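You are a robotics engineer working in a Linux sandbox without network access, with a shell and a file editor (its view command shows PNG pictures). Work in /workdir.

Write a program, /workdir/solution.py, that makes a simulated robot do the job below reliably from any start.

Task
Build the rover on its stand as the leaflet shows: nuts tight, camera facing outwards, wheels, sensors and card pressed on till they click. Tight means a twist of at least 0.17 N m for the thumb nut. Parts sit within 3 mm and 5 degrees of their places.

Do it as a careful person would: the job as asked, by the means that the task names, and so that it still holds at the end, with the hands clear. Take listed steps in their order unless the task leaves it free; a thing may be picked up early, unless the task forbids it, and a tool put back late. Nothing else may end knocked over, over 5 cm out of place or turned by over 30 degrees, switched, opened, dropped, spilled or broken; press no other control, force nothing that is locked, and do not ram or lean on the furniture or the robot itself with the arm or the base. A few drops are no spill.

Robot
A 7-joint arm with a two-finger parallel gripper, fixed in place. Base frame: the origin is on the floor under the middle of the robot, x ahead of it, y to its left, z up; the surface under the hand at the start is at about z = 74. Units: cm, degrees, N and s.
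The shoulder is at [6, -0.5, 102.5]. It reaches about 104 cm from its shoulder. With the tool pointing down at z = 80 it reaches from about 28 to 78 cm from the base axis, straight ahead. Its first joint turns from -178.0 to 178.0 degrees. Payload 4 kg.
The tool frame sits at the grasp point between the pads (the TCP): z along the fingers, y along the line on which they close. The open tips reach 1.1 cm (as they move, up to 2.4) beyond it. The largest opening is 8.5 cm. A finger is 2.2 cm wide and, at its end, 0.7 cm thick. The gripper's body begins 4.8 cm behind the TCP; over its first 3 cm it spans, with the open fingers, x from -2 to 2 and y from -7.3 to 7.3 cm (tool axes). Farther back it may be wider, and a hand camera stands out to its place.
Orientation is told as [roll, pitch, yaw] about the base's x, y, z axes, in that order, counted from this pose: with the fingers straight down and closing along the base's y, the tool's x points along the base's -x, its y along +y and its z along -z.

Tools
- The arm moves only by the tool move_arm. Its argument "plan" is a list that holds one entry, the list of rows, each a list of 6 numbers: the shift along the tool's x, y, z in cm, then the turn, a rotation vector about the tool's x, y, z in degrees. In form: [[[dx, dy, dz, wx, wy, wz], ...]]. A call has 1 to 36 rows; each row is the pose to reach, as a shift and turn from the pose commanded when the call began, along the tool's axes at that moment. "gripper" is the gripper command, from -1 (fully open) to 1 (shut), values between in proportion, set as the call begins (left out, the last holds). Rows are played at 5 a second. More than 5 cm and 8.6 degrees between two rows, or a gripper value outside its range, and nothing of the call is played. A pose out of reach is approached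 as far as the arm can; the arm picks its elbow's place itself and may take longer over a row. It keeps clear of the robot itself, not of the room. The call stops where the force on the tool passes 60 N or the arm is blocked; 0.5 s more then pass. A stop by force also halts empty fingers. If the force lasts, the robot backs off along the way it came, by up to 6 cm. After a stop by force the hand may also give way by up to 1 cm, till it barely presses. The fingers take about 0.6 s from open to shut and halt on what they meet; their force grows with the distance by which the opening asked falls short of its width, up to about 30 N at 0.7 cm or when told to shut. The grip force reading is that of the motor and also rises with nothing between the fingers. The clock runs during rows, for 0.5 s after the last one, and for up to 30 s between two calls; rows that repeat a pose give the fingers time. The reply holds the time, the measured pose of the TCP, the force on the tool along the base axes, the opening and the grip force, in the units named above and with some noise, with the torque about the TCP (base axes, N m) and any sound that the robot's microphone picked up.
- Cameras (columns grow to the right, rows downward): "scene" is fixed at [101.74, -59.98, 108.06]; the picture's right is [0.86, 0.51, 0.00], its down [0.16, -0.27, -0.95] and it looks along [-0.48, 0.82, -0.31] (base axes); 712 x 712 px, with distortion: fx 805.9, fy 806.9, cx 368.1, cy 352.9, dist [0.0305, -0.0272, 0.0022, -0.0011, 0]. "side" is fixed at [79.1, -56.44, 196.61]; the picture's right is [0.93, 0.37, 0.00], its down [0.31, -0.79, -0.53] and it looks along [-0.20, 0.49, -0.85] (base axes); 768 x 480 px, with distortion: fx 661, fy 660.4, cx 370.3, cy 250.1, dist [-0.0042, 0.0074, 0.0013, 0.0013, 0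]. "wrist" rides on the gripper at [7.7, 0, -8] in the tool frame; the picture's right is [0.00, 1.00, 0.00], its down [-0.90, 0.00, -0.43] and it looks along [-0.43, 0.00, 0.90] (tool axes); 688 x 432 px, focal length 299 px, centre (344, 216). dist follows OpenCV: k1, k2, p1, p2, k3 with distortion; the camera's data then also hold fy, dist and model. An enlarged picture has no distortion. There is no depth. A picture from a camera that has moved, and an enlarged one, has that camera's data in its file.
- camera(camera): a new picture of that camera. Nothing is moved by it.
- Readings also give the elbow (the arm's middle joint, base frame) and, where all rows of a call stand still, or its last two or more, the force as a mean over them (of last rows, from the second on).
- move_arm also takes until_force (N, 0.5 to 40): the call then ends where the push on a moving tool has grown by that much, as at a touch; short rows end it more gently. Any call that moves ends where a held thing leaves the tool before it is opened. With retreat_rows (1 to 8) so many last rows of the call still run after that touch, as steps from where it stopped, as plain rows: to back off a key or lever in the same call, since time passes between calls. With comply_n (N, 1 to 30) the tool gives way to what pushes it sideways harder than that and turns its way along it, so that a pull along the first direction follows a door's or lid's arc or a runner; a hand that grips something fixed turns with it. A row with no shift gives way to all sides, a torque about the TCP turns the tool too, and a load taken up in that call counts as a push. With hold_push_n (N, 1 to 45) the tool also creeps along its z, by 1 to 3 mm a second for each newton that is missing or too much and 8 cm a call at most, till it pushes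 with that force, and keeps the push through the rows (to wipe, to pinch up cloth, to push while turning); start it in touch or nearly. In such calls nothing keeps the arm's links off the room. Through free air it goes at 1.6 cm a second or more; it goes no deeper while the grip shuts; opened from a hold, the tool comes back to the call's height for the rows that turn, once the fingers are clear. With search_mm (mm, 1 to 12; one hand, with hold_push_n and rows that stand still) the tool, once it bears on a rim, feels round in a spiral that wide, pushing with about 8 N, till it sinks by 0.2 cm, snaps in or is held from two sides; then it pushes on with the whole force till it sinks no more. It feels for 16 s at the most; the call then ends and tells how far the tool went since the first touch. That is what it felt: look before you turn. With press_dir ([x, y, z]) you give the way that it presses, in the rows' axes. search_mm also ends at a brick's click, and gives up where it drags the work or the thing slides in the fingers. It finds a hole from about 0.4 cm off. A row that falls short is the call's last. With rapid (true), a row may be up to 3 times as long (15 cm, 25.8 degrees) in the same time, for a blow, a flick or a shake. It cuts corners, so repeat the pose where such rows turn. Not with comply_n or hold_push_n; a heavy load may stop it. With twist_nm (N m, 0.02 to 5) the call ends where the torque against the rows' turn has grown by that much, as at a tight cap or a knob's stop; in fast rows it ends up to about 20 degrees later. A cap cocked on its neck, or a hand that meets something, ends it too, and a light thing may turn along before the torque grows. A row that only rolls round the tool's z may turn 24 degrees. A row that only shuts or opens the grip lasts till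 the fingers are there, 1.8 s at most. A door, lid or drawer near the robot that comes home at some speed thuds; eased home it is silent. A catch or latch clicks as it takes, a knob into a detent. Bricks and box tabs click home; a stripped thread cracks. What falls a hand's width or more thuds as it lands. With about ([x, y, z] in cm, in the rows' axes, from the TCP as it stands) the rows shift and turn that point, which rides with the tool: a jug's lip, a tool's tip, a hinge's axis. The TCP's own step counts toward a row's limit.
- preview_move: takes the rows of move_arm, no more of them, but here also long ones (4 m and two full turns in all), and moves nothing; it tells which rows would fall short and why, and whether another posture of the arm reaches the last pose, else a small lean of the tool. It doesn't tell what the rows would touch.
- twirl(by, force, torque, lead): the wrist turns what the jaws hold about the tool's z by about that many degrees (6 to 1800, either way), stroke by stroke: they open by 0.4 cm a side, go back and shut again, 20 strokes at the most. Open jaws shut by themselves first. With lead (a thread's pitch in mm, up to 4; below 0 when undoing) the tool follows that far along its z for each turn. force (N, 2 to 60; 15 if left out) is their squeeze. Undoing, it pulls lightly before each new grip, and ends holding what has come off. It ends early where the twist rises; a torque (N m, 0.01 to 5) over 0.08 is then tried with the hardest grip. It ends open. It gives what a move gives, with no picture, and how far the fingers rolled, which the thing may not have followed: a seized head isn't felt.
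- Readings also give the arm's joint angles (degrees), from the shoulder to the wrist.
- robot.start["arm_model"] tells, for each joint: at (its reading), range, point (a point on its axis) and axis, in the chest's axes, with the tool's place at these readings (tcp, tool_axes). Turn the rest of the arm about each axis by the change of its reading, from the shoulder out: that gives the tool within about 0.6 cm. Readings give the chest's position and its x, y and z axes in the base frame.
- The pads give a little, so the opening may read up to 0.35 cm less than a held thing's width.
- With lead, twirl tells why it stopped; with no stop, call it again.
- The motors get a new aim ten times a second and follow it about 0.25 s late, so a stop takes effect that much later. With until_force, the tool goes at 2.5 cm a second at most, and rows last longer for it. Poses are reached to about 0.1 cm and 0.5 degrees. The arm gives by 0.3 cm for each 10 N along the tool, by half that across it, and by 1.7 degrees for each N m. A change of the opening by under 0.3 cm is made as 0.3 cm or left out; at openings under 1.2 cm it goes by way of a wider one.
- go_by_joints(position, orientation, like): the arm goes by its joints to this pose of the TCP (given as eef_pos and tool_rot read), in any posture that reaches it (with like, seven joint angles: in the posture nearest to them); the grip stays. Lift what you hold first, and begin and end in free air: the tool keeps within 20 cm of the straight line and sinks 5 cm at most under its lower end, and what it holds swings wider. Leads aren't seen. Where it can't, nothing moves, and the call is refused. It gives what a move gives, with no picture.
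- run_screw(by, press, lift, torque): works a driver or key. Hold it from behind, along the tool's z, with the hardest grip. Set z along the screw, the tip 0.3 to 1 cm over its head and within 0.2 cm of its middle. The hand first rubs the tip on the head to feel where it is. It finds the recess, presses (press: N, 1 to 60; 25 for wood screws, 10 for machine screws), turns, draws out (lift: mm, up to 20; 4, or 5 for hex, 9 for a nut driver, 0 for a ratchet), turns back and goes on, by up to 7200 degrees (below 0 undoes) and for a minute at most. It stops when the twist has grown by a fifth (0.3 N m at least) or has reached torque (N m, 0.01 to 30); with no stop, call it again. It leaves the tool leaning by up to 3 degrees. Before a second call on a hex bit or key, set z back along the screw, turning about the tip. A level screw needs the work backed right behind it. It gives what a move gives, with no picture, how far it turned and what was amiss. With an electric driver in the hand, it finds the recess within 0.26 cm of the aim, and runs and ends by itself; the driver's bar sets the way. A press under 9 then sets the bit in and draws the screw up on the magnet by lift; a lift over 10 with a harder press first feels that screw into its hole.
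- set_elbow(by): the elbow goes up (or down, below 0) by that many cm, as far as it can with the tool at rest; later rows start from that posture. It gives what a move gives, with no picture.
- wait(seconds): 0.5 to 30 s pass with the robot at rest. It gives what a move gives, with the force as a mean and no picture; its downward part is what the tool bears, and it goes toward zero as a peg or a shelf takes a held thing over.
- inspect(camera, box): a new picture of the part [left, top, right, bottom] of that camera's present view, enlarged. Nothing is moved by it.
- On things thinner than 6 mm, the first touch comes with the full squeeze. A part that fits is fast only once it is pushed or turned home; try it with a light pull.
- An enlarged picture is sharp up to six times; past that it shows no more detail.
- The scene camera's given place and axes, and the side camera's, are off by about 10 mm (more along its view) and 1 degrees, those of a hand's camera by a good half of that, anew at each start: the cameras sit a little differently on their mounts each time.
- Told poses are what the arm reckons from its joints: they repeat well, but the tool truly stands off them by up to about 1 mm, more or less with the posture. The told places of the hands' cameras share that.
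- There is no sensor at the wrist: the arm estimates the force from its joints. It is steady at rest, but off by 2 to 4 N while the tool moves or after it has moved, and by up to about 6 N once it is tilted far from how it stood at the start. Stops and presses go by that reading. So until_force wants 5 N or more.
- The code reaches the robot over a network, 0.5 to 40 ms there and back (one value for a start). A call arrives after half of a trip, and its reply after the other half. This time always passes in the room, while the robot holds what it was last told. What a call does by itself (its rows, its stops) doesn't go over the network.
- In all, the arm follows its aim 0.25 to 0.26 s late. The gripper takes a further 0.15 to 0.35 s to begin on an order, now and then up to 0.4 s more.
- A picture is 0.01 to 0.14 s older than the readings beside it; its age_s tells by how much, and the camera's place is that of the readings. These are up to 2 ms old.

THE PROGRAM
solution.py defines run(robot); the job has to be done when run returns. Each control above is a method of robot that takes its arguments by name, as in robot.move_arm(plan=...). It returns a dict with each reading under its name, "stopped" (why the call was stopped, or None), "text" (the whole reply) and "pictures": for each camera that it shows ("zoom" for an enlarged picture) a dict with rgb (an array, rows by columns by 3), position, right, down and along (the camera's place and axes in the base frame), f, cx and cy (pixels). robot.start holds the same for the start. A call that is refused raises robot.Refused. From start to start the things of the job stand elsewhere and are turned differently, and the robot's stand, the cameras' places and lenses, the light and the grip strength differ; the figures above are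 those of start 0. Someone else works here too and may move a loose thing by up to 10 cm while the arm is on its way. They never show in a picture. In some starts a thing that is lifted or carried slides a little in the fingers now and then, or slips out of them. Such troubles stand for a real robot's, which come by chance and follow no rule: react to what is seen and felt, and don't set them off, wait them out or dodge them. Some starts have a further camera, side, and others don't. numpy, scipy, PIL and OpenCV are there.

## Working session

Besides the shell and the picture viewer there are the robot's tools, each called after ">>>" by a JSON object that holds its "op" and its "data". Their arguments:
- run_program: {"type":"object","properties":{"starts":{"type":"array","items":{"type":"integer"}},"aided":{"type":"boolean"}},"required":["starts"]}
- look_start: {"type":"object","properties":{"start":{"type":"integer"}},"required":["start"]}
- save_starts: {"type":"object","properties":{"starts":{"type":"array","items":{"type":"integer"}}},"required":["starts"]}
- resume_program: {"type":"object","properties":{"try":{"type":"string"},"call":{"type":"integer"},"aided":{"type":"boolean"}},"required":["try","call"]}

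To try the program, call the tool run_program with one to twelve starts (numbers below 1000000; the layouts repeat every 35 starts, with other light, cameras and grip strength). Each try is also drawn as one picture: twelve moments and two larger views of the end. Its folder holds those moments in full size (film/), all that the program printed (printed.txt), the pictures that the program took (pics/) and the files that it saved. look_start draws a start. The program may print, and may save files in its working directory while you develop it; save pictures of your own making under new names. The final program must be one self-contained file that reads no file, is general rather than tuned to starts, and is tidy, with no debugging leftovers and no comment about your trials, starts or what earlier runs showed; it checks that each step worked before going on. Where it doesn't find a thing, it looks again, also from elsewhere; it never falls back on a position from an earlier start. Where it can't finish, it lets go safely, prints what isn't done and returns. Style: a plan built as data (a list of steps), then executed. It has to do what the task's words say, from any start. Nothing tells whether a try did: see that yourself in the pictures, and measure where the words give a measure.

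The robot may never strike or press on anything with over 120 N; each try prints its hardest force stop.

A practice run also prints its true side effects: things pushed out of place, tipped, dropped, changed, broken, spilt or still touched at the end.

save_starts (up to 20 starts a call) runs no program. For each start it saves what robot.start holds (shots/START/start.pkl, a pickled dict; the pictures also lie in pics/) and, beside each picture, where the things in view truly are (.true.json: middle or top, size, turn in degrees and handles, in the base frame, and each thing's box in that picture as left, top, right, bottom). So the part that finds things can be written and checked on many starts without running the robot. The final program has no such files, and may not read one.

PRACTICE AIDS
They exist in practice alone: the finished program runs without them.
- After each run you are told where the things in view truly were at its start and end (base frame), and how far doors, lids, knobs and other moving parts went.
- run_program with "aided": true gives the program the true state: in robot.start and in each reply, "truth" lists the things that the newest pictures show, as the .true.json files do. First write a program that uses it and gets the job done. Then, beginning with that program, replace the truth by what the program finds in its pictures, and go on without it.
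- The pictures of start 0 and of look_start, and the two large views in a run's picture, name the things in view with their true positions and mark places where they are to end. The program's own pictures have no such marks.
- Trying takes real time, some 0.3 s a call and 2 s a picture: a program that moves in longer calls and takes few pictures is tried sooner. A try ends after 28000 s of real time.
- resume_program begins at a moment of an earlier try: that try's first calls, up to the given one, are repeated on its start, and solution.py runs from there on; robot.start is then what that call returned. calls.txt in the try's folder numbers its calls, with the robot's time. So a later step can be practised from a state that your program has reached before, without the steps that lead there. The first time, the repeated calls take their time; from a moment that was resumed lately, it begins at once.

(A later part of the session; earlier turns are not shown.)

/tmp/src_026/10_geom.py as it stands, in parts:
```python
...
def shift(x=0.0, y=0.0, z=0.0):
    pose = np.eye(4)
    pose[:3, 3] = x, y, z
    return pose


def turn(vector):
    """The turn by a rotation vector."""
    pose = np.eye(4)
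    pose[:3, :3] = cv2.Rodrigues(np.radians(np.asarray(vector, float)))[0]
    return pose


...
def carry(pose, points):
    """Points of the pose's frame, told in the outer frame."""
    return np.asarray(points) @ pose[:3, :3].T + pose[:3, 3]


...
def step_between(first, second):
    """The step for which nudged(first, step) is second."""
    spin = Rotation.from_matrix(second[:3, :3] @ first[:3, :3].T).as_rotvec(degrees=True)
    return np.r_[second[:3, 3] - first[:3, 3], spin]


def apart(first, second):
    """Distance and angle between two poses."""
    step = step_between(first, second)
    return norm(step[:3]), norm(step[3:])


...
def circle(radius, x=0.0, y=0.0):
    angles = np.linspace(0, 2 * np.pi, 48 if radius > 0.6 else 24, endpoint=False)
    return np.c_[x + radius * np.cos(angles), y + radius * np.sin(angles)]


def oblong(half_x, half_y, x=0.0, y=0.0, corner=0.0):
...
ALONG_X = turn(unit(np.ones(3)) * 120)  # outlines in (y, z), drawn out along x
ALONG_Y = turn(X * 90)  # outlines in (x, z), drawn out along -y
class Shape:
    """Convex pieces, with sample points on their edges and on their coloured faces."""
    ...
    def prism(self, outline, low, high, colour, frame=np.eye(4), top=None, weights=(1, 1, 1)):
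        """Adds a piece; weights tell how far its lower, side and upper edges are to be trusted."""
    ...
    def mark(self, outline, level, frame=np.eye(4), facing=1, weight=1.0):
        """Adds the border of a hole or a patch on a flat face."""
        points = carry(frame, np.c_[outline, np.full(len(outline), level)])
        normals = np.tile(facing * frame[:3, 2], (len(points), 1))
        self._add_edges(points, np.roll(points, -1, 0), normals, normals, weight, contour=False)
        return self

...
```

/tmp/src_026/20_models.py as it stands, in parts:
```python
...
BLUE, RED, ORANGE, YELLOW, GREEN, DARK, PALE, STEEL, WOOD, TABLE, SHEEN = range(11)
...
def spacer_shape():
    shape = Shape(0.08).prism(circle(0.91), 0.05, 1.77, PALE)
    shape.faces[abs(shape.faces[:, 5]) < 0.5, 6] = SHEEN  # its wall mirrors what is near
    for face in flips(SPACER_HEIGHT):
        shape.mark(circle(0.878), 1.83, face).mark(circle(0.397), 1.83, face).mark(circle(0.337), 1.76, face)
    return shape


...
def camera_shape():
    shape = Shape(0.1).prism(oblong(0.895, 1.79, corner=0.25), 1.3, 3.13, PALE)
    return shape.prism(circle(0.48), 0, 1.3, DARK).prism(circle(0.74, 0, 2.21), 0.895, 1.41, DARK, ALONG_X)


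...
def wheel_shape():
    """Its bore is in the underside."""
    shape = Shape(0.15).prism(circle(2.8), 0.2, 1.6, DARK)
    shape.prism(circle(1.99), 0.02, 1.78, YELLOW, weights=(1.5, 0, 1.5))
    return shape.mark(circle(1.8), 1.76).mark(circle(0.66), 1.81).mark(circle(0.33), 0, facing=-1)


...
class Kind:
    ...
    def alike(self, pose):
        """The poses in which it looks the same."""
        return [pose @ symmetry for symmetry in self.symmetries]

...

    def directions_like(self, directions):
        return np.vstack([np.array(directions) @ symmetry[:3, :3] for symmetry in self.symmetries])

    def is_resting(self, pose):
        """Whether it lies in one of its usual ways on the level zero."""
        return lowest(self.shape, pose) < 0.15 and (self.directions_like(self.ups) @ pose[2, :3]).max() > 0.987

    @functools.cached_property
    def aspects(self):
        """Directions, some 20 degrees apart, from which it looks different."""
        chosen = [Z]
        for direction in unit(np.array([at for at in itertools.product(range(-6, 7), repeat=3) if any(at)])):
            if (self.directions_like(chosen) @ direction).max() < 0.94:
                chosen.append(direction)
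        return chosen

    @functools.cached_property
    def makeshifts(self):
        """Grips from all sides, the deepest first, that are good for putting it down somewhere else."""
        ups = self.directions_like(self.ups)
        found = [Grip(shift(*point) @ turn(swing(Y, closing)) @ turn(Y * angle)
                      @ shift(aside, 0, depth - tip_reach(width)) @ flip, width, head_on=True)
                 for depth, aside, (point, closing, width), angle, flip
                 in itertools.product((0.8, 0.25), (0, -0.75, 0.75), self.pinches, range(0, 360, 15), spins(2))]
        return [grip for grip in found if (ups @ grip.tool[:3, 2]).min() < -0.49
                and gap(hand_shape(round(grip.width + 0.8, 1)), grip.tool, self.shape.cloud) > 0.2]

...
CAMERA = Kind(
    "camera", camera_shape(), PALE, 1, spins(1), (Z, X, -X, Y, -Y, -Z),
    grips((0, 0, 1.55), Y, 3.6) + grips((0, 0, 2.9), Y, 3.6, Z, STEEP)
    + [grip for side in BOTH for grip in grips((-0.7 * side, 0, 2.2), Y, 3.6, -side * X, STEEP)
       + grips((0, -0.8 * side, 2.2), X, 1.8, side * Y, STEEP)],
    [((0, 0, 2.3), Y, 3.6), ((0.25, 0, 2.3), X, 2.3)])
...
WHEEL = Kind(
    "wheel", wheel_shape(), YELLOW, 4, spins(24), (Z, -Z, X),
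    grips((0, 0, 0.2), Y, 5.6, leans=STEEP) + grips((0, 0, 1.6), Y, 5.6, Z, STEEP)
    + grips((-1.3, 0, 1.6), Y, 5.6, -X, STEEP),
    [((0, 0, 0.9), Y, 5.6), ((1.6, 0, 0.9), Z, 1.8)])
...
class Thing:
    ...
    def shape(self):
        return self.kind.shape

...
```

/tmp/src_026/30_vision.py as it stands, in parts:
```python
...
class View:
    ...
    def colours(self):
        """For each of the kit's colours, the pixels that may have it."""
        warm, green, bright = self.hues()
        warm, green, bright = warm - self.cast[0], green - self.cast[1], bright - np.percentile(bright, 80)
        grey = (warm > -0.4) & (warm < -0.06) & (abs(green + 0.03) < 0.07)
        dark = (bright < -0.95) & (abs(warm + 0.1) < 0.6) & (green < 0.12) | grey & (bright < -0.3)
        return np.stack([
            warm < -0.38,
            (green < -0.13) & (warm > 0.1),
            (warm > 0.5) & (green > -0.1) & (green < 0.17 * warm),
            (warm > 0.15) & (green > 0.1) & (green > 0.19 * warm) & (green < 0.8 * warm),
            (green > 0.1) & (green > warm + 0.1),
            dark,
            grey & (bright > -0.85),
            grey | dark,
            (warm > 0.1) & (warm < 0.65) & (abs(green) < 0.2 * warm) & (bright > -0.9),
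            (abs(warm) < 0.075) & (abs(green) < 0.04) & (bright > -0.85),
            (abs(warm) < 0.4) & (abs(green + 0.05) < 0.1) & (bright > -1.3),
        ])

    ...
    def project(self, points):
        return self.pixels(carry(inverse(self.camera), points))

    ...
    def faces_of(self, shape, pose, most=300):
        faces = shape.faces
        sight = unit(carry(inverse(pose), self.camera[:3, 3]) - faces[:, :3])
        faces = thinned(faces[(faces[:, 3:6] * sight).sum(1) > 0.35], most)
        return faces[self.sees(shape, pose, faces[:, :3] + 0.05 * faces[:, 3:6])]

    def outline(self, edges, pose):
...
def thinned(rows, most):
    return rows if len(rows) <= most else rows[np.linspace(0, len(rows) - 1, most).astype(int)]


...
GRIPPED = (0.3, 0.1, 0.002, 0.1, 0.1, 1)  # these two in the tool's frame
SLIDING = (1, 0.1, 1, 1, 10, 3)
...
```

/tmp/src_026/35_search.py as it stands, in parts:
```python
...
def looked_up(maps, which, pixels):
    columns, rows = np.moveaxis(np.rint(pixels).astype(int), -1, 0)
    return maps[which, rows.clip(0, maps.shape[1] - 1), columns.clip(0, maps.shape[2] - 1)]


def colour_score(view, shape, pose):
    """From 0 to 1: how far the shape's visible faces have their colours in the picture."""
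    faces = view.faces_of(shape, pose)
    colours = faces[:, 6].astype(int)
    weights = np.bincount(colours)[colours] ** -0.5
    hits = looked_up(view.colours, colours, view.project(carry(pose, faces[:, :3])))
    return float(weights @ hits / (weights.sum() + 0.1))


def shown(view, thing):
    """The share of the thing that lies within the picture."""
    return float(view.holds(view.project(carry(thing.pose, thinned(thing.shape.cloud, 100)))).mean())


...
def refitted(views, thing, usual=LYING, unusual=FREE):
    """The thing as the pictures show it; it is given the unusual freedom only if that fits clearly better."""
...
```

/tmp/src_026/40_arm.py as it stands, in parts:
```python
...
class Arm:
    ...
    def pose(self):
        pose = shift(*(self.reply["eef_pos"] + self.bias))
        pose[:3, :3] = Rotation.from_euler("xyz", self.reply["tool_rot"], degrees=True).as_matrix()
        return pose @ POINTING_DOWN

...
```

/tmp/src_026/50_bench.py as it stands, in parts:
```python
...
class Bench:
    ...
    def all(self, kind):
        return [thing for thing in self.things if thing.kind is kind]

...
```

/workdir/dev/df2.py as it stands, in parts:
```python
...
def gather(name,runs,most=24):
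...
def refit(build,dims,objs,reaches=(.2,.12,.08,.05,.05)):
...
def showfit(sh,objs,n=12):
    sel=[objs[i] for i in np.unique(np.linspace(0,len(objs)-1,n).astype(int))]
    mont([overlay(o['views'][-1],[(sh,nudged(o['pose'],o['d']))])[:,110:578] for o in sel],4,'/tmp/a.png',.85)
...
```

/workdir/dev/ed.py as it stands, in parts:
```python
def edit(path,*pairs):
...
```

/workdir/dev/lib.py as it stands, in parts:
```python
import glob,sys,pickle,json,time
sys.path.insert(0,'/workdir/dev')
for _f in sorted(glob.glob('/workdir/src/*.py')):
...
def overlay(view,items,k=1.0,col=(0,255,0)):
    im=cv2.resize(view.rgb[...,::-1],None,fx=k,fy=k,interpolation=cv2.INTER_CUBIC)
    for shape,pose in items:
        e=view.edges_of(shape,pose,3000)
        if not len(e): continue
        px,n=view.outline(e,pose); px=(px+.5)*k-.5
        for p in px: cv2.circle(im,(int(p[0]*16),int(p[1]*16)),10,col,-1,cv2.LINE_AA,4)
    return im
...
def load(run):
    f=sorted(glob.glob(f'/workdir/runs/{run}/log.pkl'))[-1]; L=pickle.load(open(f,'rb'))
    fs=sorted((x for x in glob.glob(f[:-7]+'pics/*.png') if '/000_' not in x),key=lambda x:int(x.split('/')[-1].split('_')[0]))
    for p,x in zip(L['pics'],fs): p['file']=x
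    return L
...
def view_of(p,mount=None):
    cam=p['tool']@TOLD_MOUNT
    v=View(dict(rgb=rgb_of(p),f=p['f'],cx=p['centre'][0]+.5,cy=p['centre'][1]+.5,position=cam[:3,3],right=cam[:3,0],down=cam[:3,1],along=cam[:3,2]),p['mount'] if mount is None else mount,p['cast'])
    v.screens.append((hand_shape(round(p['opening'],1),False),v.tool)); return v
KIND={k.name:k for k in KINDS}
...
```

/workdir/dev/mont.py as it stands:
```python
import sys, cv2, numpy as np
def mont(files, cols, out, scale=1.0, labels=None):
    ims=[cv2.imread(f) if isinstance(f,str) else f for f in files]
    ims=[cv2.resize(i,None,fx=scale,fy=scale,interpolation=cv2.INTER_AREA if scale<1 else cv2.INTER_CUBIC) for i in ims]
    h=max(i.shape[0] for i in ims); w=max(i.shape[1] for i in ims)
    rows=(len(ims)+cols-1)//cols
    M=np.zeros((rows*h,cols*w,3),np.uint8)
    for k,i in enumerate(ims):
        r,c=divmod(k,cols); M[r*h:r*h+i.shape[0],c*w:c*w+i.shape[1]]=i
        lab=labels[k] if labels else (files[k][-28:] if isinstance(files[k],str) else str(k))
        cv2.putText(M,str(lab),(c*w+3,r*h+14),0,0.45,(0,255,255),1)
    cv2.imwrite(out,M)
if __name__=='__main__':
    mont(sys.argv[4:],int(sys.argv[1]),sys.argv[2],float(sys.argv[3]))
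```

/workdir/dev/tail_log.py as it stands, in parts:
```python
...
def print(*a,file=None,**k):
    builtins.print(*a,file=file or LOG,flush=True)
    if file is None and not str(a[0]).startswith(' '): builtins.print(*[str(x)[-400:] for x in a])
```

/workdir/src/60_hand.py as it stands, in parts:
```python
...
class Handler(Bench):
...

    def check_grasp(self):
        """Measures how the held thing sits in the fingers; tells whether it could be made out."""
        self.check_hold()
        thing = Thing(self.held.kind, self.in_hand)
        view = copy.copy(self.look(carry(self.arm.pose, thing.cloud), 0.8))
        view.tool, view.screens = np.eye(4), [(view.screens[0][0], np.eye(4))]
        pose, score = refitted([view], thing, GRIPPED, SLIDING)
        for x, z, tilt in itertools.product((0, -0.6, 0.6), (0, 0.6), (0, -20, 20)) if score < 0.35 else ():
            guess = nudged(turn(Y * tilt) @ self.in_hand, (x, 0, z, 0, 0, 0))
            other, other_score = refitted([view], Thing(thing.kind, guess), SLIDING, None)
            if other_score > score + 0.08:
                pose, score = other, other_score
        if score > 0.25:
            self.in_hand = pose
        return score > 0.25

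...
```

```bash
cd /workdir; cat dev/ed.py; cat > /tmp/e1.py <<'E'
import sys; sys.path.insert(0,'/workdir/dev')
from ed import edit
edit('/workdir/src/20_models.py',
("""    shape.faces[abs(shape.faces[:, 5]) < 0.5, 6] = SHEEN  # its wall mirrors what is near
""",""),
("""    shape = Shape(0.1).prism(oblong(0.895, 1.79, corner=0.25), 1.3, 3.13, PALE)
""","""    shape, rounded = Shape(0.1), (0, 1, 0)
    shape.prism(oblong(0.895, 1.79, corner=0.25), 1.55, 2.88, PALE, weights=rounded)
    shape.prism(oblong(1.79, 0.915, 0, 2.215, 0.25), -0.645, 0.645, PALE, ALONG_X, weights=rounded)
    shape.prism(oblong(0.895, 0.915, 0, 2.215, 0.25), -1.54, 1.54, PALE, ALONG_Y, weights=rounded)
"""),
(""".mark(circle(0.66), 1.81).mark(circle(0.33), 0, facing=-1)""",""".mark(circle(0.66), 1.81, weight=2).mark(circle(0.33), 0, facing=-1, weight=5)"""),
("""    @functools.cached_property
    def aspects(self):""","""    @functools.cached_property
    def reversals(self):
        \"\"\"The half turns about its middle that make a difference.\"\"\"
        chosen = [np.eye(4)]
        for axis in (X, Y, Z):
            half = shift(*self.shape.middle) @ turn(axis * 180) @ shift(*-self.shape.middle)
            if all(apart(like, half)[1] > 1 for other in chosen for like in self.alike(other)):
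                chosen.append(half)
        return chosen[1:]

    @functools.cached_property
    def aspects(self):"""))
edit('/workdir/src/30_vision.py',
("""            (abs(warm) < 0.4) & (abs(green + 0.05) < 0.1) & (bright > -1.3),
""","""            (abs(warm) < 0.4) & (abs(green + 0.05) < 0.1) & (bright > -1.7),
"""),
("""        faces = thinned(faces[(faces[:, 3:6] * sight).sum(1) > 0.35], most)
""","""        faces = thinned(faces[(faces[:, 3:6] * sight).sum(1) > 0.35], most)
        faces[(faces[:, 6] == PALE) & (faces[:, 3:6] @ pose[2, :3] < 0.7), 6] = SHEEN  # lit by what is near
"""))
edit('/workdir/src/35_search.py',
("""    hits = looked_up(view.colours, colours, view.project(carry(pose, faces[:, :3])))
    return""","""    pixels = view.project(carry(pose, faces[:, :3]))
    glare = (looked_up(view.rgb[None], 0, pixels) > 245).sum(1) > 1
    hits = looked_up(view.colours, colours, pixels) | glare & (colours != DARK)
    return"""))
E
cp -r src /tmp/src_pre27; python /tmp/e1.py; cat > dev/flips.py <<'E'
"""scores of recorded fits now, and of their reversals"""
from lib import *
from collections import defaultdict
R=defaultdict(list); kinds=sys.argv[2].split(',')
for f in sorted(glob.glob(f'/workdir/runs/{sys.argv[1]}/log.pkl')):
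    run=f.split('/')[-2]; L=load(run); last=None
    for i,F in enumerate(L['fits']):
        if F['kind'] not in kinds or F['who'] not in('examine','grasp','check_grasp','verify') or (F['pics'],F['who'])==last: continue
        last=(F['pics'],F['who']); k=KIND[F['kind']]
        if sum(r[0]==run for r in R[F['kind'],F['who']])>(1 if k is not WHEEL or '115' not in run else 9): continue
        vs=[view_of(L['pics'][p]) for p in F['pics']]
        for v in vs:
            if F['who']=='check_grasp': v.tool=np.eye(4); v.screens=[(v.screens[0][0],np.eye(4))]
            else: v.screens+=[(KIND[n].shape,q) for n,q in F['things'] if n in KIND and shown(v,Thing(KIND[n],q))]
        a=(GRIPPED,SLIDING) if F['who']=='check_grasp' else ()
        p,s=refitted(vs,Thing(k,F['before']),*a)
        r=max([0]+[refitted(vs,Thing(k,p@h),unusual=None)[1] for h in k.reversals if F['who'] in('examine','grasp')])
        R[F['kind'],F['who']].append((run,F['score'],s,r,apart(p,F['after'])[0]))
for k,v in R.items(): print(k,' | '.join(f'{r[9:]} {o:.2f}>{s:.2f}'+(f'/{x:.2f}' if x else '')+(f' d{d:.2f}' if d>.06 else '') for r,o,s,x,d in v).replace('0.','.'))
E
cd dev; (OMP_NUM_THREADS=1 python flips.py '026_*' camera,wheel,spacer > /tmp/o1 &  OMP_NUM_THREADS=1 python flips.py '026_*' "thumb nut,clamp,lidar,card,deck,motor,chassis" > /tmp/o2; wait); cat /tmp/o1 /tmp/o2
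```

```text
def edit(path,*pairs):
    s=open(path).read()
    for old,new in pairs:
        if isinstance(old,tuple):
            a=s.index(old[0]); b=s.index(old[1],a) if old[1] else len(s); s=s[:a]+new+s[b:]
        else:
            assert s.count(old)==1,(path,old,s.count(old)); s=s.replace(old,new)
    open(path,'w').write(s)
('spacer', 'examine') 1004 .71>.71 | 113 .77>.77 | 113 .77>.77 | 114 .77>.77 | 114 .84>.84 | 115 .81>.81 | 115 .79>.79 | 116 .73>.73 | 116 .76>.76 | 118 .78>.78 | 118 .77>.77 | 120 .74>.74 | 120 .77>.77 | 121 .73>.73 | 121 .77>.77
('spacer', 'grasp') 1004 .60>.60 | 113 .70>.70 | 113 .73>.73 | 114 .77>.77 | 114 .80>.80 | 115 .79>.79 | 115 .77>.77 | 116 .66>.66 | 116 .72>.72 | 118 .40>.40 | 118 .81>.81 | 120 .75>.75 | 120 .74>.74 | 121 .64>.64 | 121 .74>.74
('spacer', 'check_grasp') 1004 .66>.66 | 113 .67>.71 | 113 .51>.64 | 114 .71>.75 | 114 .67>.72 | 115 .69>.76 | 115 .76>.80 | 116 .58>.65 | 116 .63>.71 | 118 .70>.75 | 118 .68>.74 | 120 .67>.76 | 120 .63>.69 | 121 .72>.72 | 121 .61>.68
('wheel', 'examine') 1004 .67>.69/.42 | 113 .67>.69/.44 | 113 .66>.66/.42 | 115 .72>.74/.43 | 115 .72>.73/.43 | 115 .71>.73/.44 | 115 .73>.74/.45 | 115 .70>.72/.44 | 115 .56>.42/.73 | 115 .42>.38/.52 | 115 .53>.46/.55 | 115 .53>.46/.56 | 115 .54>.47/.56 | 116 .71>.72/.41 | 116 .72>.73/.44 | 118 .72>.74/.46 | 118 .73>.74/.44 | 120 .72>.73/.44 | 121 .72>.73/.42 | 121 .73>.74/.44
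('wheel', 'grasp') 1004 .60>.59/.39 | 113 .59>.59/.41 | 113 .59>.60/.39 | 115 .65>.66/.42 | 115 .66>.68/.41 | 115 .63>.65/.38 | 115 .69>.71/.42 | 115 .65>.67/.41 | 115 .44>.34/.60 | 115 .41>.38/.57 | 115 .57>.47/.60 | 115 .57>.47/.61 | 115 .56>.47/.59 | 116 .64>.64/.41 | 116 .66>.67/.42 | 118 .68>.70/.41 | 118 .67>.69/.40 | 120 .66>.67/.42 | 121 .68>.69/.41 | 121 .66>.68/.41
('wheel', 'check_grasp') 1004 .53>.52 | 113 .57>.56 | 113 .63>.62 | 115 .62>.62 | 115 .67>.69 | 115 .66>.68 | 115 .67>.69 | 115 .45>.45 | 115 .27>.25 | 115 .35>.24 d.45 | 115 .34>.31 | 115 .34>.30 | 115 .35>.32 | 116 .62>.61 | 116 .59>.59 | 118 .61>.64 | 118 .64>.66 | 120 .66>.66 | 121 .65>.67 | 121 .58>.59
('spacer', 'verify') 113 .79>.79 | 113 .73>.73 | 114 .83>.83 | 114 .76>.76 | 115 .85>.85 | 115 .83>.83 | 116 .78>.78 | 116 .75>.75 | 118 .85>.85 | 118 .84>.84 | 120 .80>.80 | 120 .79>.79 | 121 .81>.81 | 121 .81>.81
('camera', 'examine') 113 .63>.74/.37 d.33 | 114 .62>.58/.27 | 114 .52>.67/.33 d.44 | 115 .68>.76/.46 d.31 | 115 .70>.72/.45 d.36 | 116 .60>.55/.33 | 118 .66>.78/.28 d.24 | 119 .67>.62/.40 | 120 .44>.52/.25 d.29 | 120 .34>.74/.31 d.15 | 121 .65>.77/.34 d.31
('camera', 'grasp') 113 .59>.63/.32 d.25 | 114 .31>.29/.13 | 114 .51>.51/.30 | 115 .59>.61/.38 d.25 | 115 .65>.54/.31 | 116 .55>.48/.28 d.07 | 118 .60>.66/.38 d.23 | 119 .61>.59/.18 | 120 .21>.22/.15 d.29 | 120 .29>.42/.16 d.25 | 121 .59>.56/.34
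('camera', 'check_grasp') 113 .48>.65 d.30 | 114 .22>.56 | 114 .25>.53 | 115 .62>.45 d.88 | 115 .62>.66 d1.15 | 116 .48>.62 d1.28 | 118 .57>.67 d1.17 | 119 .51>.55 | 120 .76>.77 d.27 | 120 .54>.53 | 121 .47>.63 d.31
('camera', 'verify') 113 .55>.63 d.34 | 114 .75>.69 d.32 | 115 .67>.67 d.94 | 116 .68>.67 d.79 | 118 .77>.73 d.75 | 120 .73>.69 d.38 | 121 .57>.67 d.37
('wheel', 'verify') 113 .60>.61 | 113 .64>.66 | 115 .62>.65 | 115 .64>.66 | 115 .66>.68 | 118 .62>.64 | 118 .66>.68 | 121 .62>.63 | 121 .65>.67
('clamp', 'examine') 1004 .78>.78/.46 | 112 .88>.88/.49 | 112 .79>.79/.39 | 113 .83>.83/.45 | 113 .82>.82/.49 | 114 .82>.82/.50 | 114 .87>.87/.45 | 115 .85>.85/.51 | 115 .87>.87/.55 | 116 .71>.71/.39 | 116 .81>.81/.41 | 118 .83>.83/.51 | 118 .85>.85/.47 | 120 .88>.88/.47 | 120 .63>.63/.32 | 121 .86>.86/.46 | 121 .75>.75/.39
('clamp', 'grasp') 1004 .69>.69/.30 | 112 .77>.77/.38 | 112 .70>.70/.33 | 113 .81>.81/.41 | 113 .75>.75/.30 | 114 .78>.78/.40 | 114 .84>.84/.41 | 115 .83>.83/.35 | 115 .87>.87/.47 | 116 .79>.79/.36 | 116 .73>.73/.37 | 118 .80>.80/.40 | 118 .83>.83/.40 | 120 .81>.81/.40 | 120 .74>.74/.36 | 121 .69>.69/.37 | 121 .80>.80/.35
('clamp', 'check_grasp') 1004 .74>.74 | 112 .77>.77 | 112 .72>.72 | 113 .71>.71 | 113 .77>.77 | 114 .72>.72 | 114 .85>.85 | 115 .77>.77 | 115 .79>.79 | 116 .85>.85 | 116 .56>.56 | 118 .72>.72 | 118 .68>.69 | 120 .83>.83 | 120 .81>.81 | 121 .76>.76 | 121 .68>.68
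('chassis', 'examine') 1004 .51>.51/.03 | 112 .66>.66/.15 | 113 .54>.54/.21 | 114 .54>.54/.12 | 115 .74>.74/.19 | 116 .58>.58/.11 | 118 .75>.75/.18 | 119 .67>.67/.29 | 120 .71>.71/.25 | 120 .70>.70/.25 | 121 .60>.60/.16
('chassis', 'grasp') 1004 .47>.47/.05 | 112 .57>.57/.12 | 113 .49>.49/.12 | 114 .52>.52/.04 | 115 .65>.65/.13 | 116 .54>.54/.04 | 118 .63>.63/.13 | 119 .52>.54/.20 | 120 .62>.62/.16 | 120 .62>.62/.15 | 121 .56>.56/.06
('chassis', 'check_grasp') 1004 .54>.54 | 112 .61>.61 | 113 .55>.55 | 114 .61>.61 | 115 .59>.59 | 116 .53>.53 | 118 .63>.63 | 119 .55>.55 | 120 .59>.59 | 121 .55>.55
('chassis', 'verify') 1004 .49>.49 | 112 .62>.62 | 113 .51>.51 | 114 .54>.54 | 115 .62>.62 | 116 .59>.59 | 118 .65>.65 | 119 .56>.56 | 120 .60>.60 | 121 .61>.61
('lidar', 'examine') 112 .78>.78/.35 | 113 .77>.77/.39 | 114 .81>.81/.42 | 114 .79>.79/.42 | 115 .72>.72/.25 | 116 .72>.72/.25 | 118 .76>.76/.22 | 118 .78>.78/.22 | 121 .72>.72/.27
('lidar', 'grasp') 112 .67>.67/.29 | 113 .69>.69/.32 | 115 .76>.76/.31 | 116 .74>.74/.27 | 118 .64>.64/.30 | 118 .78>.78/.29 | 121 .63>.63/.31
('lidar', 'check_grasp') 112 .59>.59 | 113 .60>.60 | 115 .73>.73 | 116 .61>.61 | 118 .67>.67 | 121 .60>.60
('motor', 'examine') 112 .61>.61/.05 | 112 .55>.55/.17 | 113 .64>.64/.24 | 113 .55>.55/.18 | 114 .62>.62/.21 | 114 .59>.59/.07 | 115 .60>.61/.19 | 115 .62>.62/.19 | 116 .59>.59/.21 | 116 .60>.60/.18 | 118 .62>.62/.18 | 118 .67>.67/.24 | 119 .58>.58/.17 | 120 .62>.62/.22 | 120 .56>.56/.20 | 121 .63>.63/.22 | 121 .66>.66/.05
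('motor', 'grasp') 112 .60>.60/.06 | 112 .50>.50/.12 | 113 .49>.55/.18 | 113 .48>.54/.16 | 114 .60>.60/.17 | 114 .56>.56/.19 | 115 .62>.62/.19 | 115 .60>.60/.19 | 116 .57>.59/.20 | 116 .56>.56/.17 | 118 .61>.62/.17 | 118 .57>.59/.20 | 119 .56>.61/.21 | 120 .54>.61/.21 | 120 .54>.55/.17 | 121 .59>.59/.19 | 121 .62>.62/.20
('motor', 'check_grasp') 112 .65>.65 | 112 .55>.55 | 113 .53>.62 | 113 .63>.63 | 114 .62>.62 | 114 .68>.68 | 115 .67>.67 | 115 .71>.71 | 116 .50>.61 | 116 .67>.67 | 118 .64>.64 | 118 .68>.68 | 119 .64>.65 | 120 .67>.67 | 120 .50>.65 | 121 .60>.60 | 121 .65>.65
('thumb nut', 'examine') 112 .72>.72/.52 | 113 .71>.72/.51 | 113 .72>.73/.52 | 114 .74>.74/.52 | 114 .73>.73/.53 | 115 .71>.71/.53 | 115 .71>.72/.52 | 116 .71>.71/.56 | 116 .73>.73/.54 | 118 .76>.76/.53 | 118 .73>.73/.56 | 120 .72>.74/.54 | 120 .71>.73/.53 | 121 .72>.72/.55 | 121 .74>.74/.54
('thumb nut', 'grasp') 112 .70>.70/.49 | 113 .69>.69/.42 | 113 .69>.70/.45 | 114 .72>.72/.46 | 114 .74>.74/.44 | 115 .71>.71/.44 | 115 .73>.74/.50 | 116 .63>.67/.45 | 116 .72>.72/.43 | 118 .75>.75/.46 | 118 .72>.72/.50 | 120 .60>.61/.39 | 120 .70>.71/.55 | 121 .65>.68/.45 | 121 .70>.70/.45
('thumb nut', 'check_grasp') 112 .67>.67 | 113 .66>.66 | 113 .68>.68 | 114 .70>.70 | 114 .75>.75 | 115 .68>.68 | 115 .74>.74 | 116 .64>.64 | 116 .66>.66 | 118 .72>.72 | 118 .73>.73 | 120 .67>.67 | 120 .72>.72 | 121 .65>.65 | 121 .63>.63
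('motor', 'verify') 112 .52>.52 | 112 .55>.55 | 113 .44>.59 | 113 .57>.57 | 114 .57>.57 | 114 .57>.57 | 115 .62>.62 | 115 .59>.59 | 116 .55>.55 | 116 .52>.52 | 118 .59>.59 | 118 .59>.59 | 119 .55>.56 | 120 .53>.54 | 120 .45>.63 | 121 .61>.61 | 121 .53>.53
('clamp', 'verify') 113 .77>.77 | 113 .72>.72 | 114 .76>.76 | 114 .76>.76 | 115 .80>.80 | 115 .82>.82 | 116 .79>.79 | 116 .78>.78 | 118 .81>.81 | 118 .79>.79 | 120 .77>.77 | 120 .85>.85 | 121 .81>.81 | 121 .79>.79
('deck', 'examine') 113 .68>.68/.34 | 114 .74>.74/.38 | 115 .77>.78/.26 | 116 .75>.75/.33 | 118 .73>.73/.32 | 120 .69>.69/.30 | 121 .71>.71/.32
('deck', 'grasp') 113 .67>.67/.23 | 114 .72>.73/.25 | 115 .77>.78/.38 | 116 .68>.68/.29 | 118 .68>.69/.27 | 120 .67>.67/.22 | 121 .69>.69/.16
('deck', 'check_grasp') 113 .58>.61 | 114 .70>.71 | 115 .67>.67 | 116 .63>.63 | 118 .62>.65 | 120 .61>.64 | 121 .70>.72
('deck', 'verify') 113 .63>.63 | 114 .72>.72 | 115 .68>.68 | 116 .63>.63 | 118 .73>.73 | 120 .59>.59 | 121 .69>.69
('thumb nut', 'verify') 113 .73>.74 | 113 .73>.74 | 114 .48>.67 | 114 .70>.70 | 115 .73>.73 | 115 .66>.75 | 116 .69>.71 | 116 .68>.71 | 118 .73>.75 | 118 .71>.72 | 120 .32>.70 | 120 .67>.77 | 121 .63>.72 | 121 .71>.73
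('card', 'examine') 113 .76>.76/.29 | 114 .80>.80/.20 | 115 .85>.85/.21 | 115 .79>.79/.22 | 116 .76>.76/.24 | 118 .82>.83/.18 | 118 .81>.82/.19 | 120 .78>.83/.34 | 120 .80>.80/.26 | 121 .79>.79/.18
('card', 'grasp') 113 .65>.66/.21 | 114 .72>.72/.19 | 115 .80>.80/.20 | 115 .81>.81/.21 | 116 .78>.79/.16 | 118 .68>.68/.15 | 118 .67>.67/.20 | 120 .73>.75/.30 | 120 .65>.66/.23 | 121 .77>.77/.18
('card', 'check_grasp') 113 .75>.75 | 114 .56>.56 | 115 .86>.86 | 115 .83>.83 | 116 .80>.80 | 118 .84>.84 | 118 .76>.76 | 120 .77>.77 | 120 .70>.70 | 121 .81>.81
('card', 'verify') 113 .41>.41 | 114 .71>.71 | 115 .78>.78 | 116 .70>.70 | 118 .42>.42 | 121 .44>.44
('lidar', 'verify') 113 .72>.72 | 115 .82>.82 | 116 .75>.75 | 118 .79>.79 | 121 .68>.68
```

```bash
cd /workdir; cat dev/df2.py; ls dev
```

```text
from lib import *
def gather(name,runs,most=24):
    objs=[]
    for r in runs:
        L=load(r)
        for f in L['fits']:
            if f['kind']!=name or f['score']<0.3 and f['who']!='check_grasp' or f['who'] not in('pick','check_grasp','verify'): continue
            if name=='spacer' and r=='021_start36': continue
            vs=[view_of(L['pics'][i]) for i in f['pics']]; pose=f['after'].copy()
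            if f['who']=='check_grasp':
                for v in vs: v.tool=np.eye(4); v.screens=[(v.screens[0][0],np.eye(4))]
                sp=(.3,.1,.1,.3,1,1)
            else:
                for v in vs: v.screens+=[(KIND[n].shape,q) for n,q in f['things'] if n in KIND and shown(v,Thing(KIND[n],q))]
                sp=(1,1,.04,.1,.1,5)
                if abs(pose[2,2])>0.98:
                    up=np.sign(pose[2,2])*pose[:3,2]; pose=nudged(pose,np.r_[0,0,0,unit(np.cross(up,Z))*angle_between(up,Z)])
                    pose[2,3]+=(L['level']-lowest(KIND[name].shape,pose)+KIND[name].shape.corners[:,2].min()) if f['who']=='pick' else f['before'][2,3]-pose[2,3]
                else: sp=(1,1,.3,3,3,5)
            objs.append(dict(views=vs,pose=pose,sp=np.array(sp),d=np.zeros(6),who=f['who'],run=r))
    return [objs[i] for i in np.unique(np.linspace(0,len(objs)-1,most).astype(int))]
def refit(build,dims,objs,reaches=(.2,.12,.08,.05,.05)):
    for reach in reaches:
        sh=build(**dims); dP=[]
        for k in dims:
            s2=build(**{**dims,k:dims[k]+1e-6}); dP.append((s2.edges[:,:3]-sh.edges[:,:3])/1e-6 if len(s2.edges)==len(sh.edges) else 0*sh.edges[:,:3])
        dP=np.array(dP); sh.edges=np.c_[sh.edges,np.arange(len(sh.edges))]; nd=len(dims); dd=np.zeros(nd)
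        for o in objs: o['m']=[EdgeMatch(v,sh,nudged(o['pose'],o['d']),reach) for v in o['views']]
        for tol in (.6,.4,.3):
            n=nd+6*len(objs); H=np.zeros((n,n)); g=np.zeros(n); H[range(nd),range(nd)]+=(3e5 if reach>.15 else 300)
            for j,o in enumerate(objs):
                io=np.arange(nd+6*j,nd+6*j+6); H[io,io]+=1/o['sp']**2*30; g[io]-=o['d']/o['sp']**2*30
                for v,m in zip(o['views'],o['m']):
                    if m.edges.shape[1]<15 or len(m.edges)<2: continue
                    D=dP[:,m.edges[:,14].astype(int)]; C=inverse(v.camera)
                    def f(x): return ((v.pixels(carry(C@nudged(o['pose'],o['d']+x[nd:]),m.edges[:,:3]+np.tensordot(dd+x[:nd],D,1)))-m.origins)*m.across).sum(1)
                    b=f(np.zeros(nd+6)); J=np.stack([(f(e*1e-4)-b)/1e-4 for e in np.eye(nd+6)],1)
                    gp,w=m.gaps(b,reach*tol); w=w*.1; ii=np.r_[np.arange(nd),io]; H[np.ix_(ii,ii)]+=(J.T*w)@J; g[ii]+=(J.T*w)@gp
            x=np.linalg.solve(H,g); dd+=x[:nd]
            for j,o in enumerate(objs): o['d']=o['d']+x[nd+6*j:nd+6*j+6]
        for k,d in zip(dims,dd): dims[k]+=d
    sh=build(**dims); print(' '.join(f'{k}={v:.3f}' for k,v in dims.items()))
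    for who in ('pick','check_grasp','verify'):
        print(who,[(round(edge_score(o['views'][-1],sh,nudged(o['pose'],o['d'])),2),round(float(o['d'][2]),2)) for o in objs if o['who']==who])
    return sh
def showfit(sh,objs,n=12):
    sel=[objs[i] for i in np.unique(np.linspace(0,len(objs)-1,n).astype(int))]
    mont([overlay(o['views'][-1],[(sh,nudged(o['pose'],o['d']))])[:,110:578] for o in sel],4,'/tmp/a.png',.85)
RUNS=['010_start38','020_start38']+[f'021_start{s}' for s in (35,36,37,39,40,41)]
base0.py
build.sh
c1.py
calib0.py
d1.py
d2.py
d3.py
d4.py
d5.py
d6.py
d7.py
df2.py
dimfit.py
ed.py
flips.py
fm.py
g1.py
g2.py
lg.sh
lib.py
m1.py
m2.py
m3.py
m4.py
m5.py
m6.py
mock.py
mont.py
mv.sh
names.py
pm.py
scores.py
st1.py
state.py
t1.py
t2.py
tail_a.py
tail_b.py
tail_log.py
tail_survey.py
v7.py
v8.py
why.py
```

```bash
cd /workdir/dev; cat > /tmp/t3.py <<'E'
import sys; sys.path.insert(0,'/workdir/dev')
from lib import *
ims=[]
for run in ('026_start115','026_start113','026_start118'):
    L=load(run); last=set()
    for F in L['fits']:
        if F['kind']!='camera' or F['who'] not in('examine','grasp','check_grasp','verify') or F['who'] in last: continue
        last.add(F['who']); vs=[view_of(L['pics'][p]) for p in F['pics']]
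        for v in vs:
            if F['who']=='check_grasp': v.tool=np.eye(4); v.screens=[(v.screens[0][0],np.eye(4))]
        print(run,F['who'],[step_between(F['after'],refitted(vs,Thing(CAMERA,F['before']),*((GRIPPED,SLIDING) if F['who']=='check_grasp' else ()))[0]).round(2)])
        ims.append(overlay(vs[-1],[(CAMERA.shape,F['after'])])[:,110:578])
mont(ims,4,'/tmp/a.png',.9)
E
python /tmp/t3.py
```

```text
026_start115 examine [array([ 0.2 ,  0.08,  0.23,  2.05, -4.39, -0.35])]
026_start115 grasp [array([ 0.09, -0.05,  0.23, -0.61, -1.3 , -0.32])]
026_start115 check_grasp [array([ 0.49,  0.11, -0.72,  0.8 , -0.19, -0.06])]
026_start115 verify [array([ 0.48,  0.44,  0.6 ,  6.18, -7.9 ,  0.99])]
026_start113 examine [array([ 0.2 ,  0.13,  0.23,  2.3 , -4.39,  0.91])]
026_start113 grasp [array([ 0.14,  0.17,  0.11,  3.74, -3.59,  0.3 ])]
026_start113 check_grasp [array([-0.09,  0.01, -0.28, -0.13, -5.51, -0.59])]
026_start113 verify [array([-0.09, -0.06,  0.32, -3.01,  3.54, -0.16])]
026_start118 examine [array([ 0.14, -0.01,  0.19, -0.03, -2.83, -0.68])]
026_start118 grasp [array([ 0.19,  0.05,  0.14,  1.04, -4.14, -0.36])]
026_start118 check_grasp [array([ 0.92,  0.01, -0.72,  1.89, 10.72,  2.41])]
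026_start118 verify [array([-0.4 , -0.39,  0.46, -6.8 ,  6.96, -0.05])]
```

View /tmp/a.png

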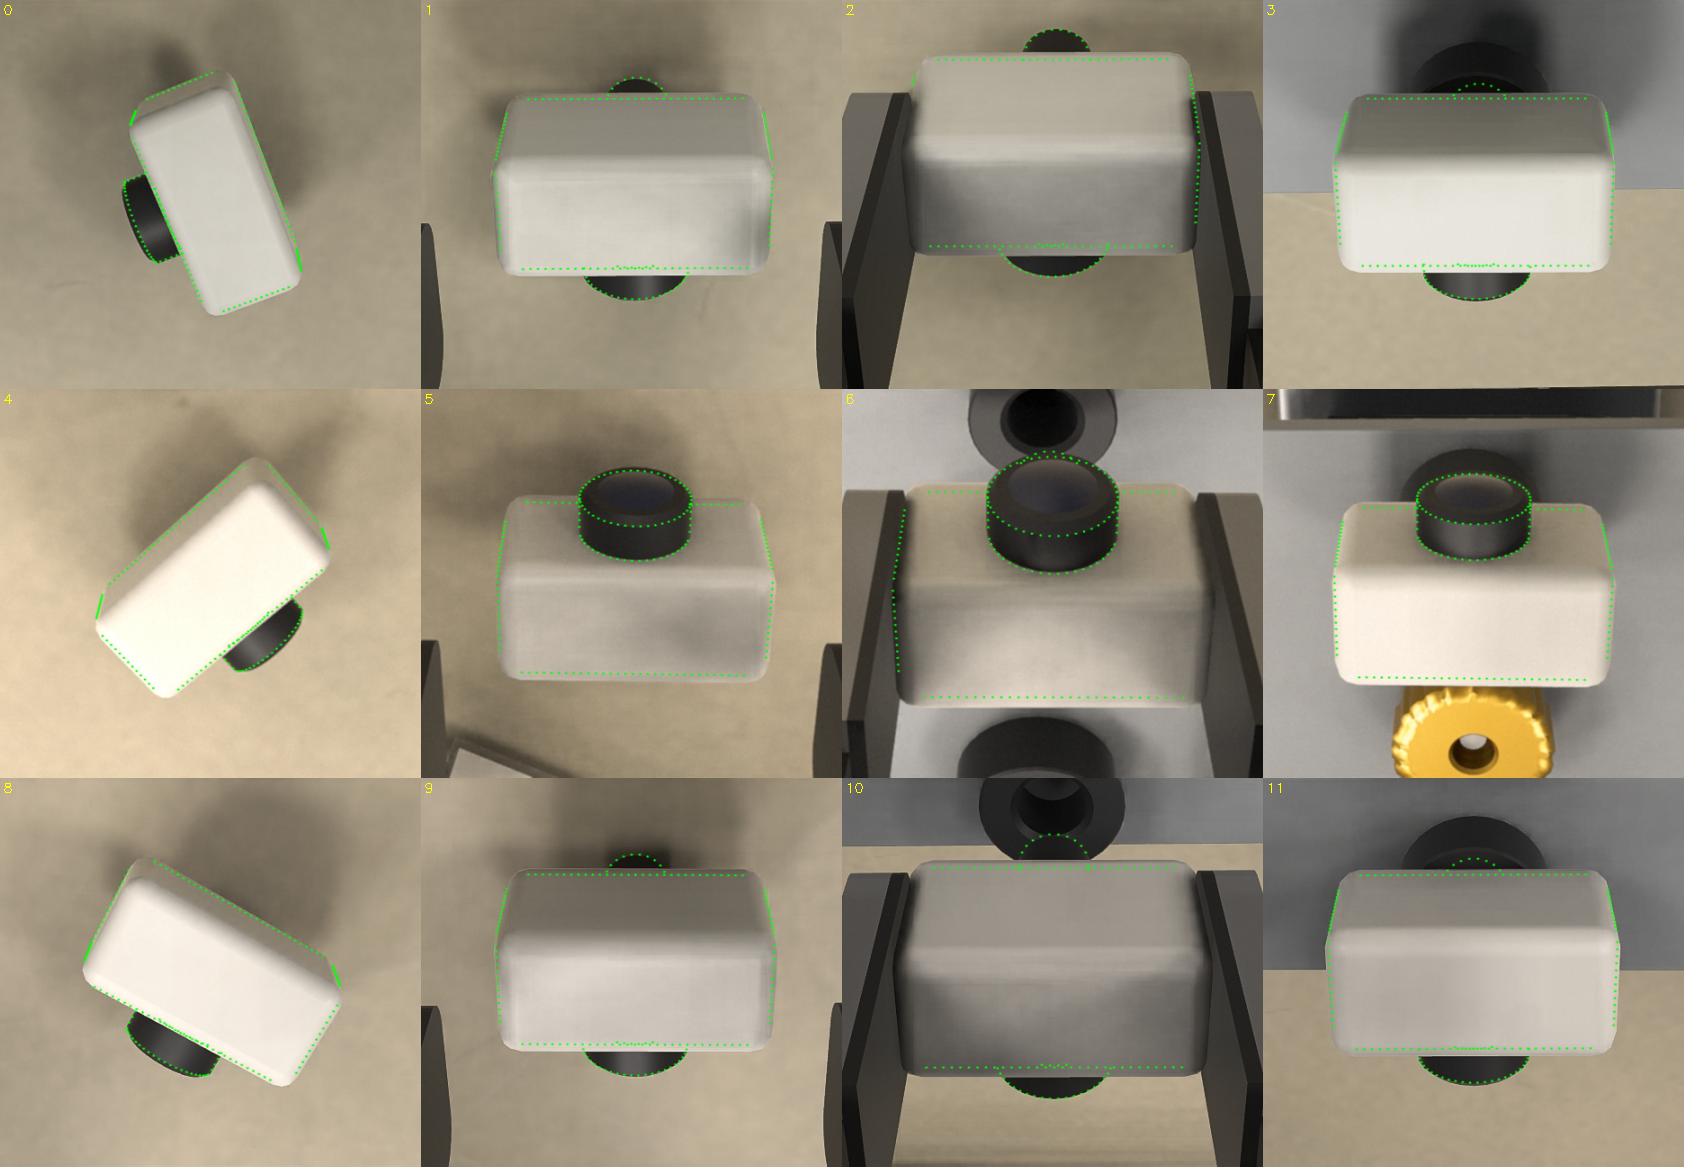

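```bash
cd /workdir/dev; sed -i "s/'pick'/'grasp'/g" df2.py; cat > /tmp/t3.py <<'E'
import sys; sys.path.insert(0,'/workdir/dev')
from df2 import *
def build(hx,hy,lo,hi,r,pr,lr,lz,lx):
    s,w=Shape(0.1),(0,1,0); h,m=(hi-lo)/2,(hi+lo)/2
    s.prism(oblong(hx,hy,corner=r),lo+r,hi-r,PALE,weights=w)
    s.prism(oblong(hy,h,0,m,r),r-hx,hx-r,PALE,ALONG_X,weights=w)
    s.prism(oblong(hx,h,0,m,r),r-hy,hy-r,PALE,ALONG_Y,weights=w)
    return s.prism(circle(pr),0,lo,DARK).prism(circle(lr,0,lz),hx,lx,DARK,ALONG_X)
objs=gather('camera',[f'026_start{s}' for s in (113,114,115,116,118,119,120,121)],34)
objs=[o for o in objs if o['who']!='grasp' or abs(o['pose'][2,2])>.98]
d=dict(hx=.9,hy=1.8,lo=1.2,hi=3.2,r=.23,pr=.48,lr=.74,lz=2.2,lx=1.41)
sh=refit(build,d,objs,(.12,.08,.05,.05)); showfit(sh,objs,8)
E
python /tmp/t3.py
```

```text
hx=0.905 hy=1.758 lo=1.279 hi=3.169 r=0.074 pr=0.484 lr=0.740 lz=2.225 lx=1.409
grasp [(0.67, -0.01), (0.71, 0.01), (0.75, 0.01), (0.71, 0.0), (0.69, 0.0)]
check_grasp [(0.57, 0.0), (0.6, 0.01), (0.56, 0.0), (0.55, 0.0), (0.61, 0.01), (0.41, 0.0), (0.6, 0.01), (0.32, 0.01), (0.6, 0.01), (0.58, -0.0), (0.26, -0.0), (0.7, 0.01), (0.31, -0.0), (0.26, -0.0), (0.73, 0.0), (0.73, 0.0), (0.73, 0.01), (0.26, 0.0), (0.19, -0.0), (0.75, -0.01), (0.58, -0.0), (0.75, -0.01), (0.65, -0.0), (0.7, 0.01)]
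verify [(0.72, 0.0), (0.74, 0.0), (0.76, 0.0), (0.72, 0.0)]
```

```bash
cd /workdir/dev; sed -i 's/def build(hx,hy,lo,hi,r,pr,lr,lz,lx)/def build(hx,hy,lo,hi,pr,lr,lz,lx,r=.19)/; s/r=.23,//; s/(113,114,115/(113,115/' /tmp/t3.py; python /tmp/t3.py
```

```text
hx=0.894 hy=1.784 lo=1.207 hi=3.294 pr=0.439 lr=0.746 lz=2.239 lx=1.401
grasp [(0.71, -0.01), (0.74, 0.0), (0.84, 0.01), (0.8, 0.01), (0.72, -0.0), (0.73, -0.0), (0.76, -0.0), (0.77, -0.0)]
check_grasp [(0.73, 0.0), (0.79, 0.0), (0.82, 0.02), (0.68, -0.0), (0.86, 0.01), (0.78, 0.0), (0.76, 0.01), (0.7, 0.02), (0.72, 0.0)]
verify [(0.77, 0.0), (0.79, 0.0), (0.78, 0.0), (0.84, 0.0), (0.8, 0.0), (0.79, 0.0)]
```

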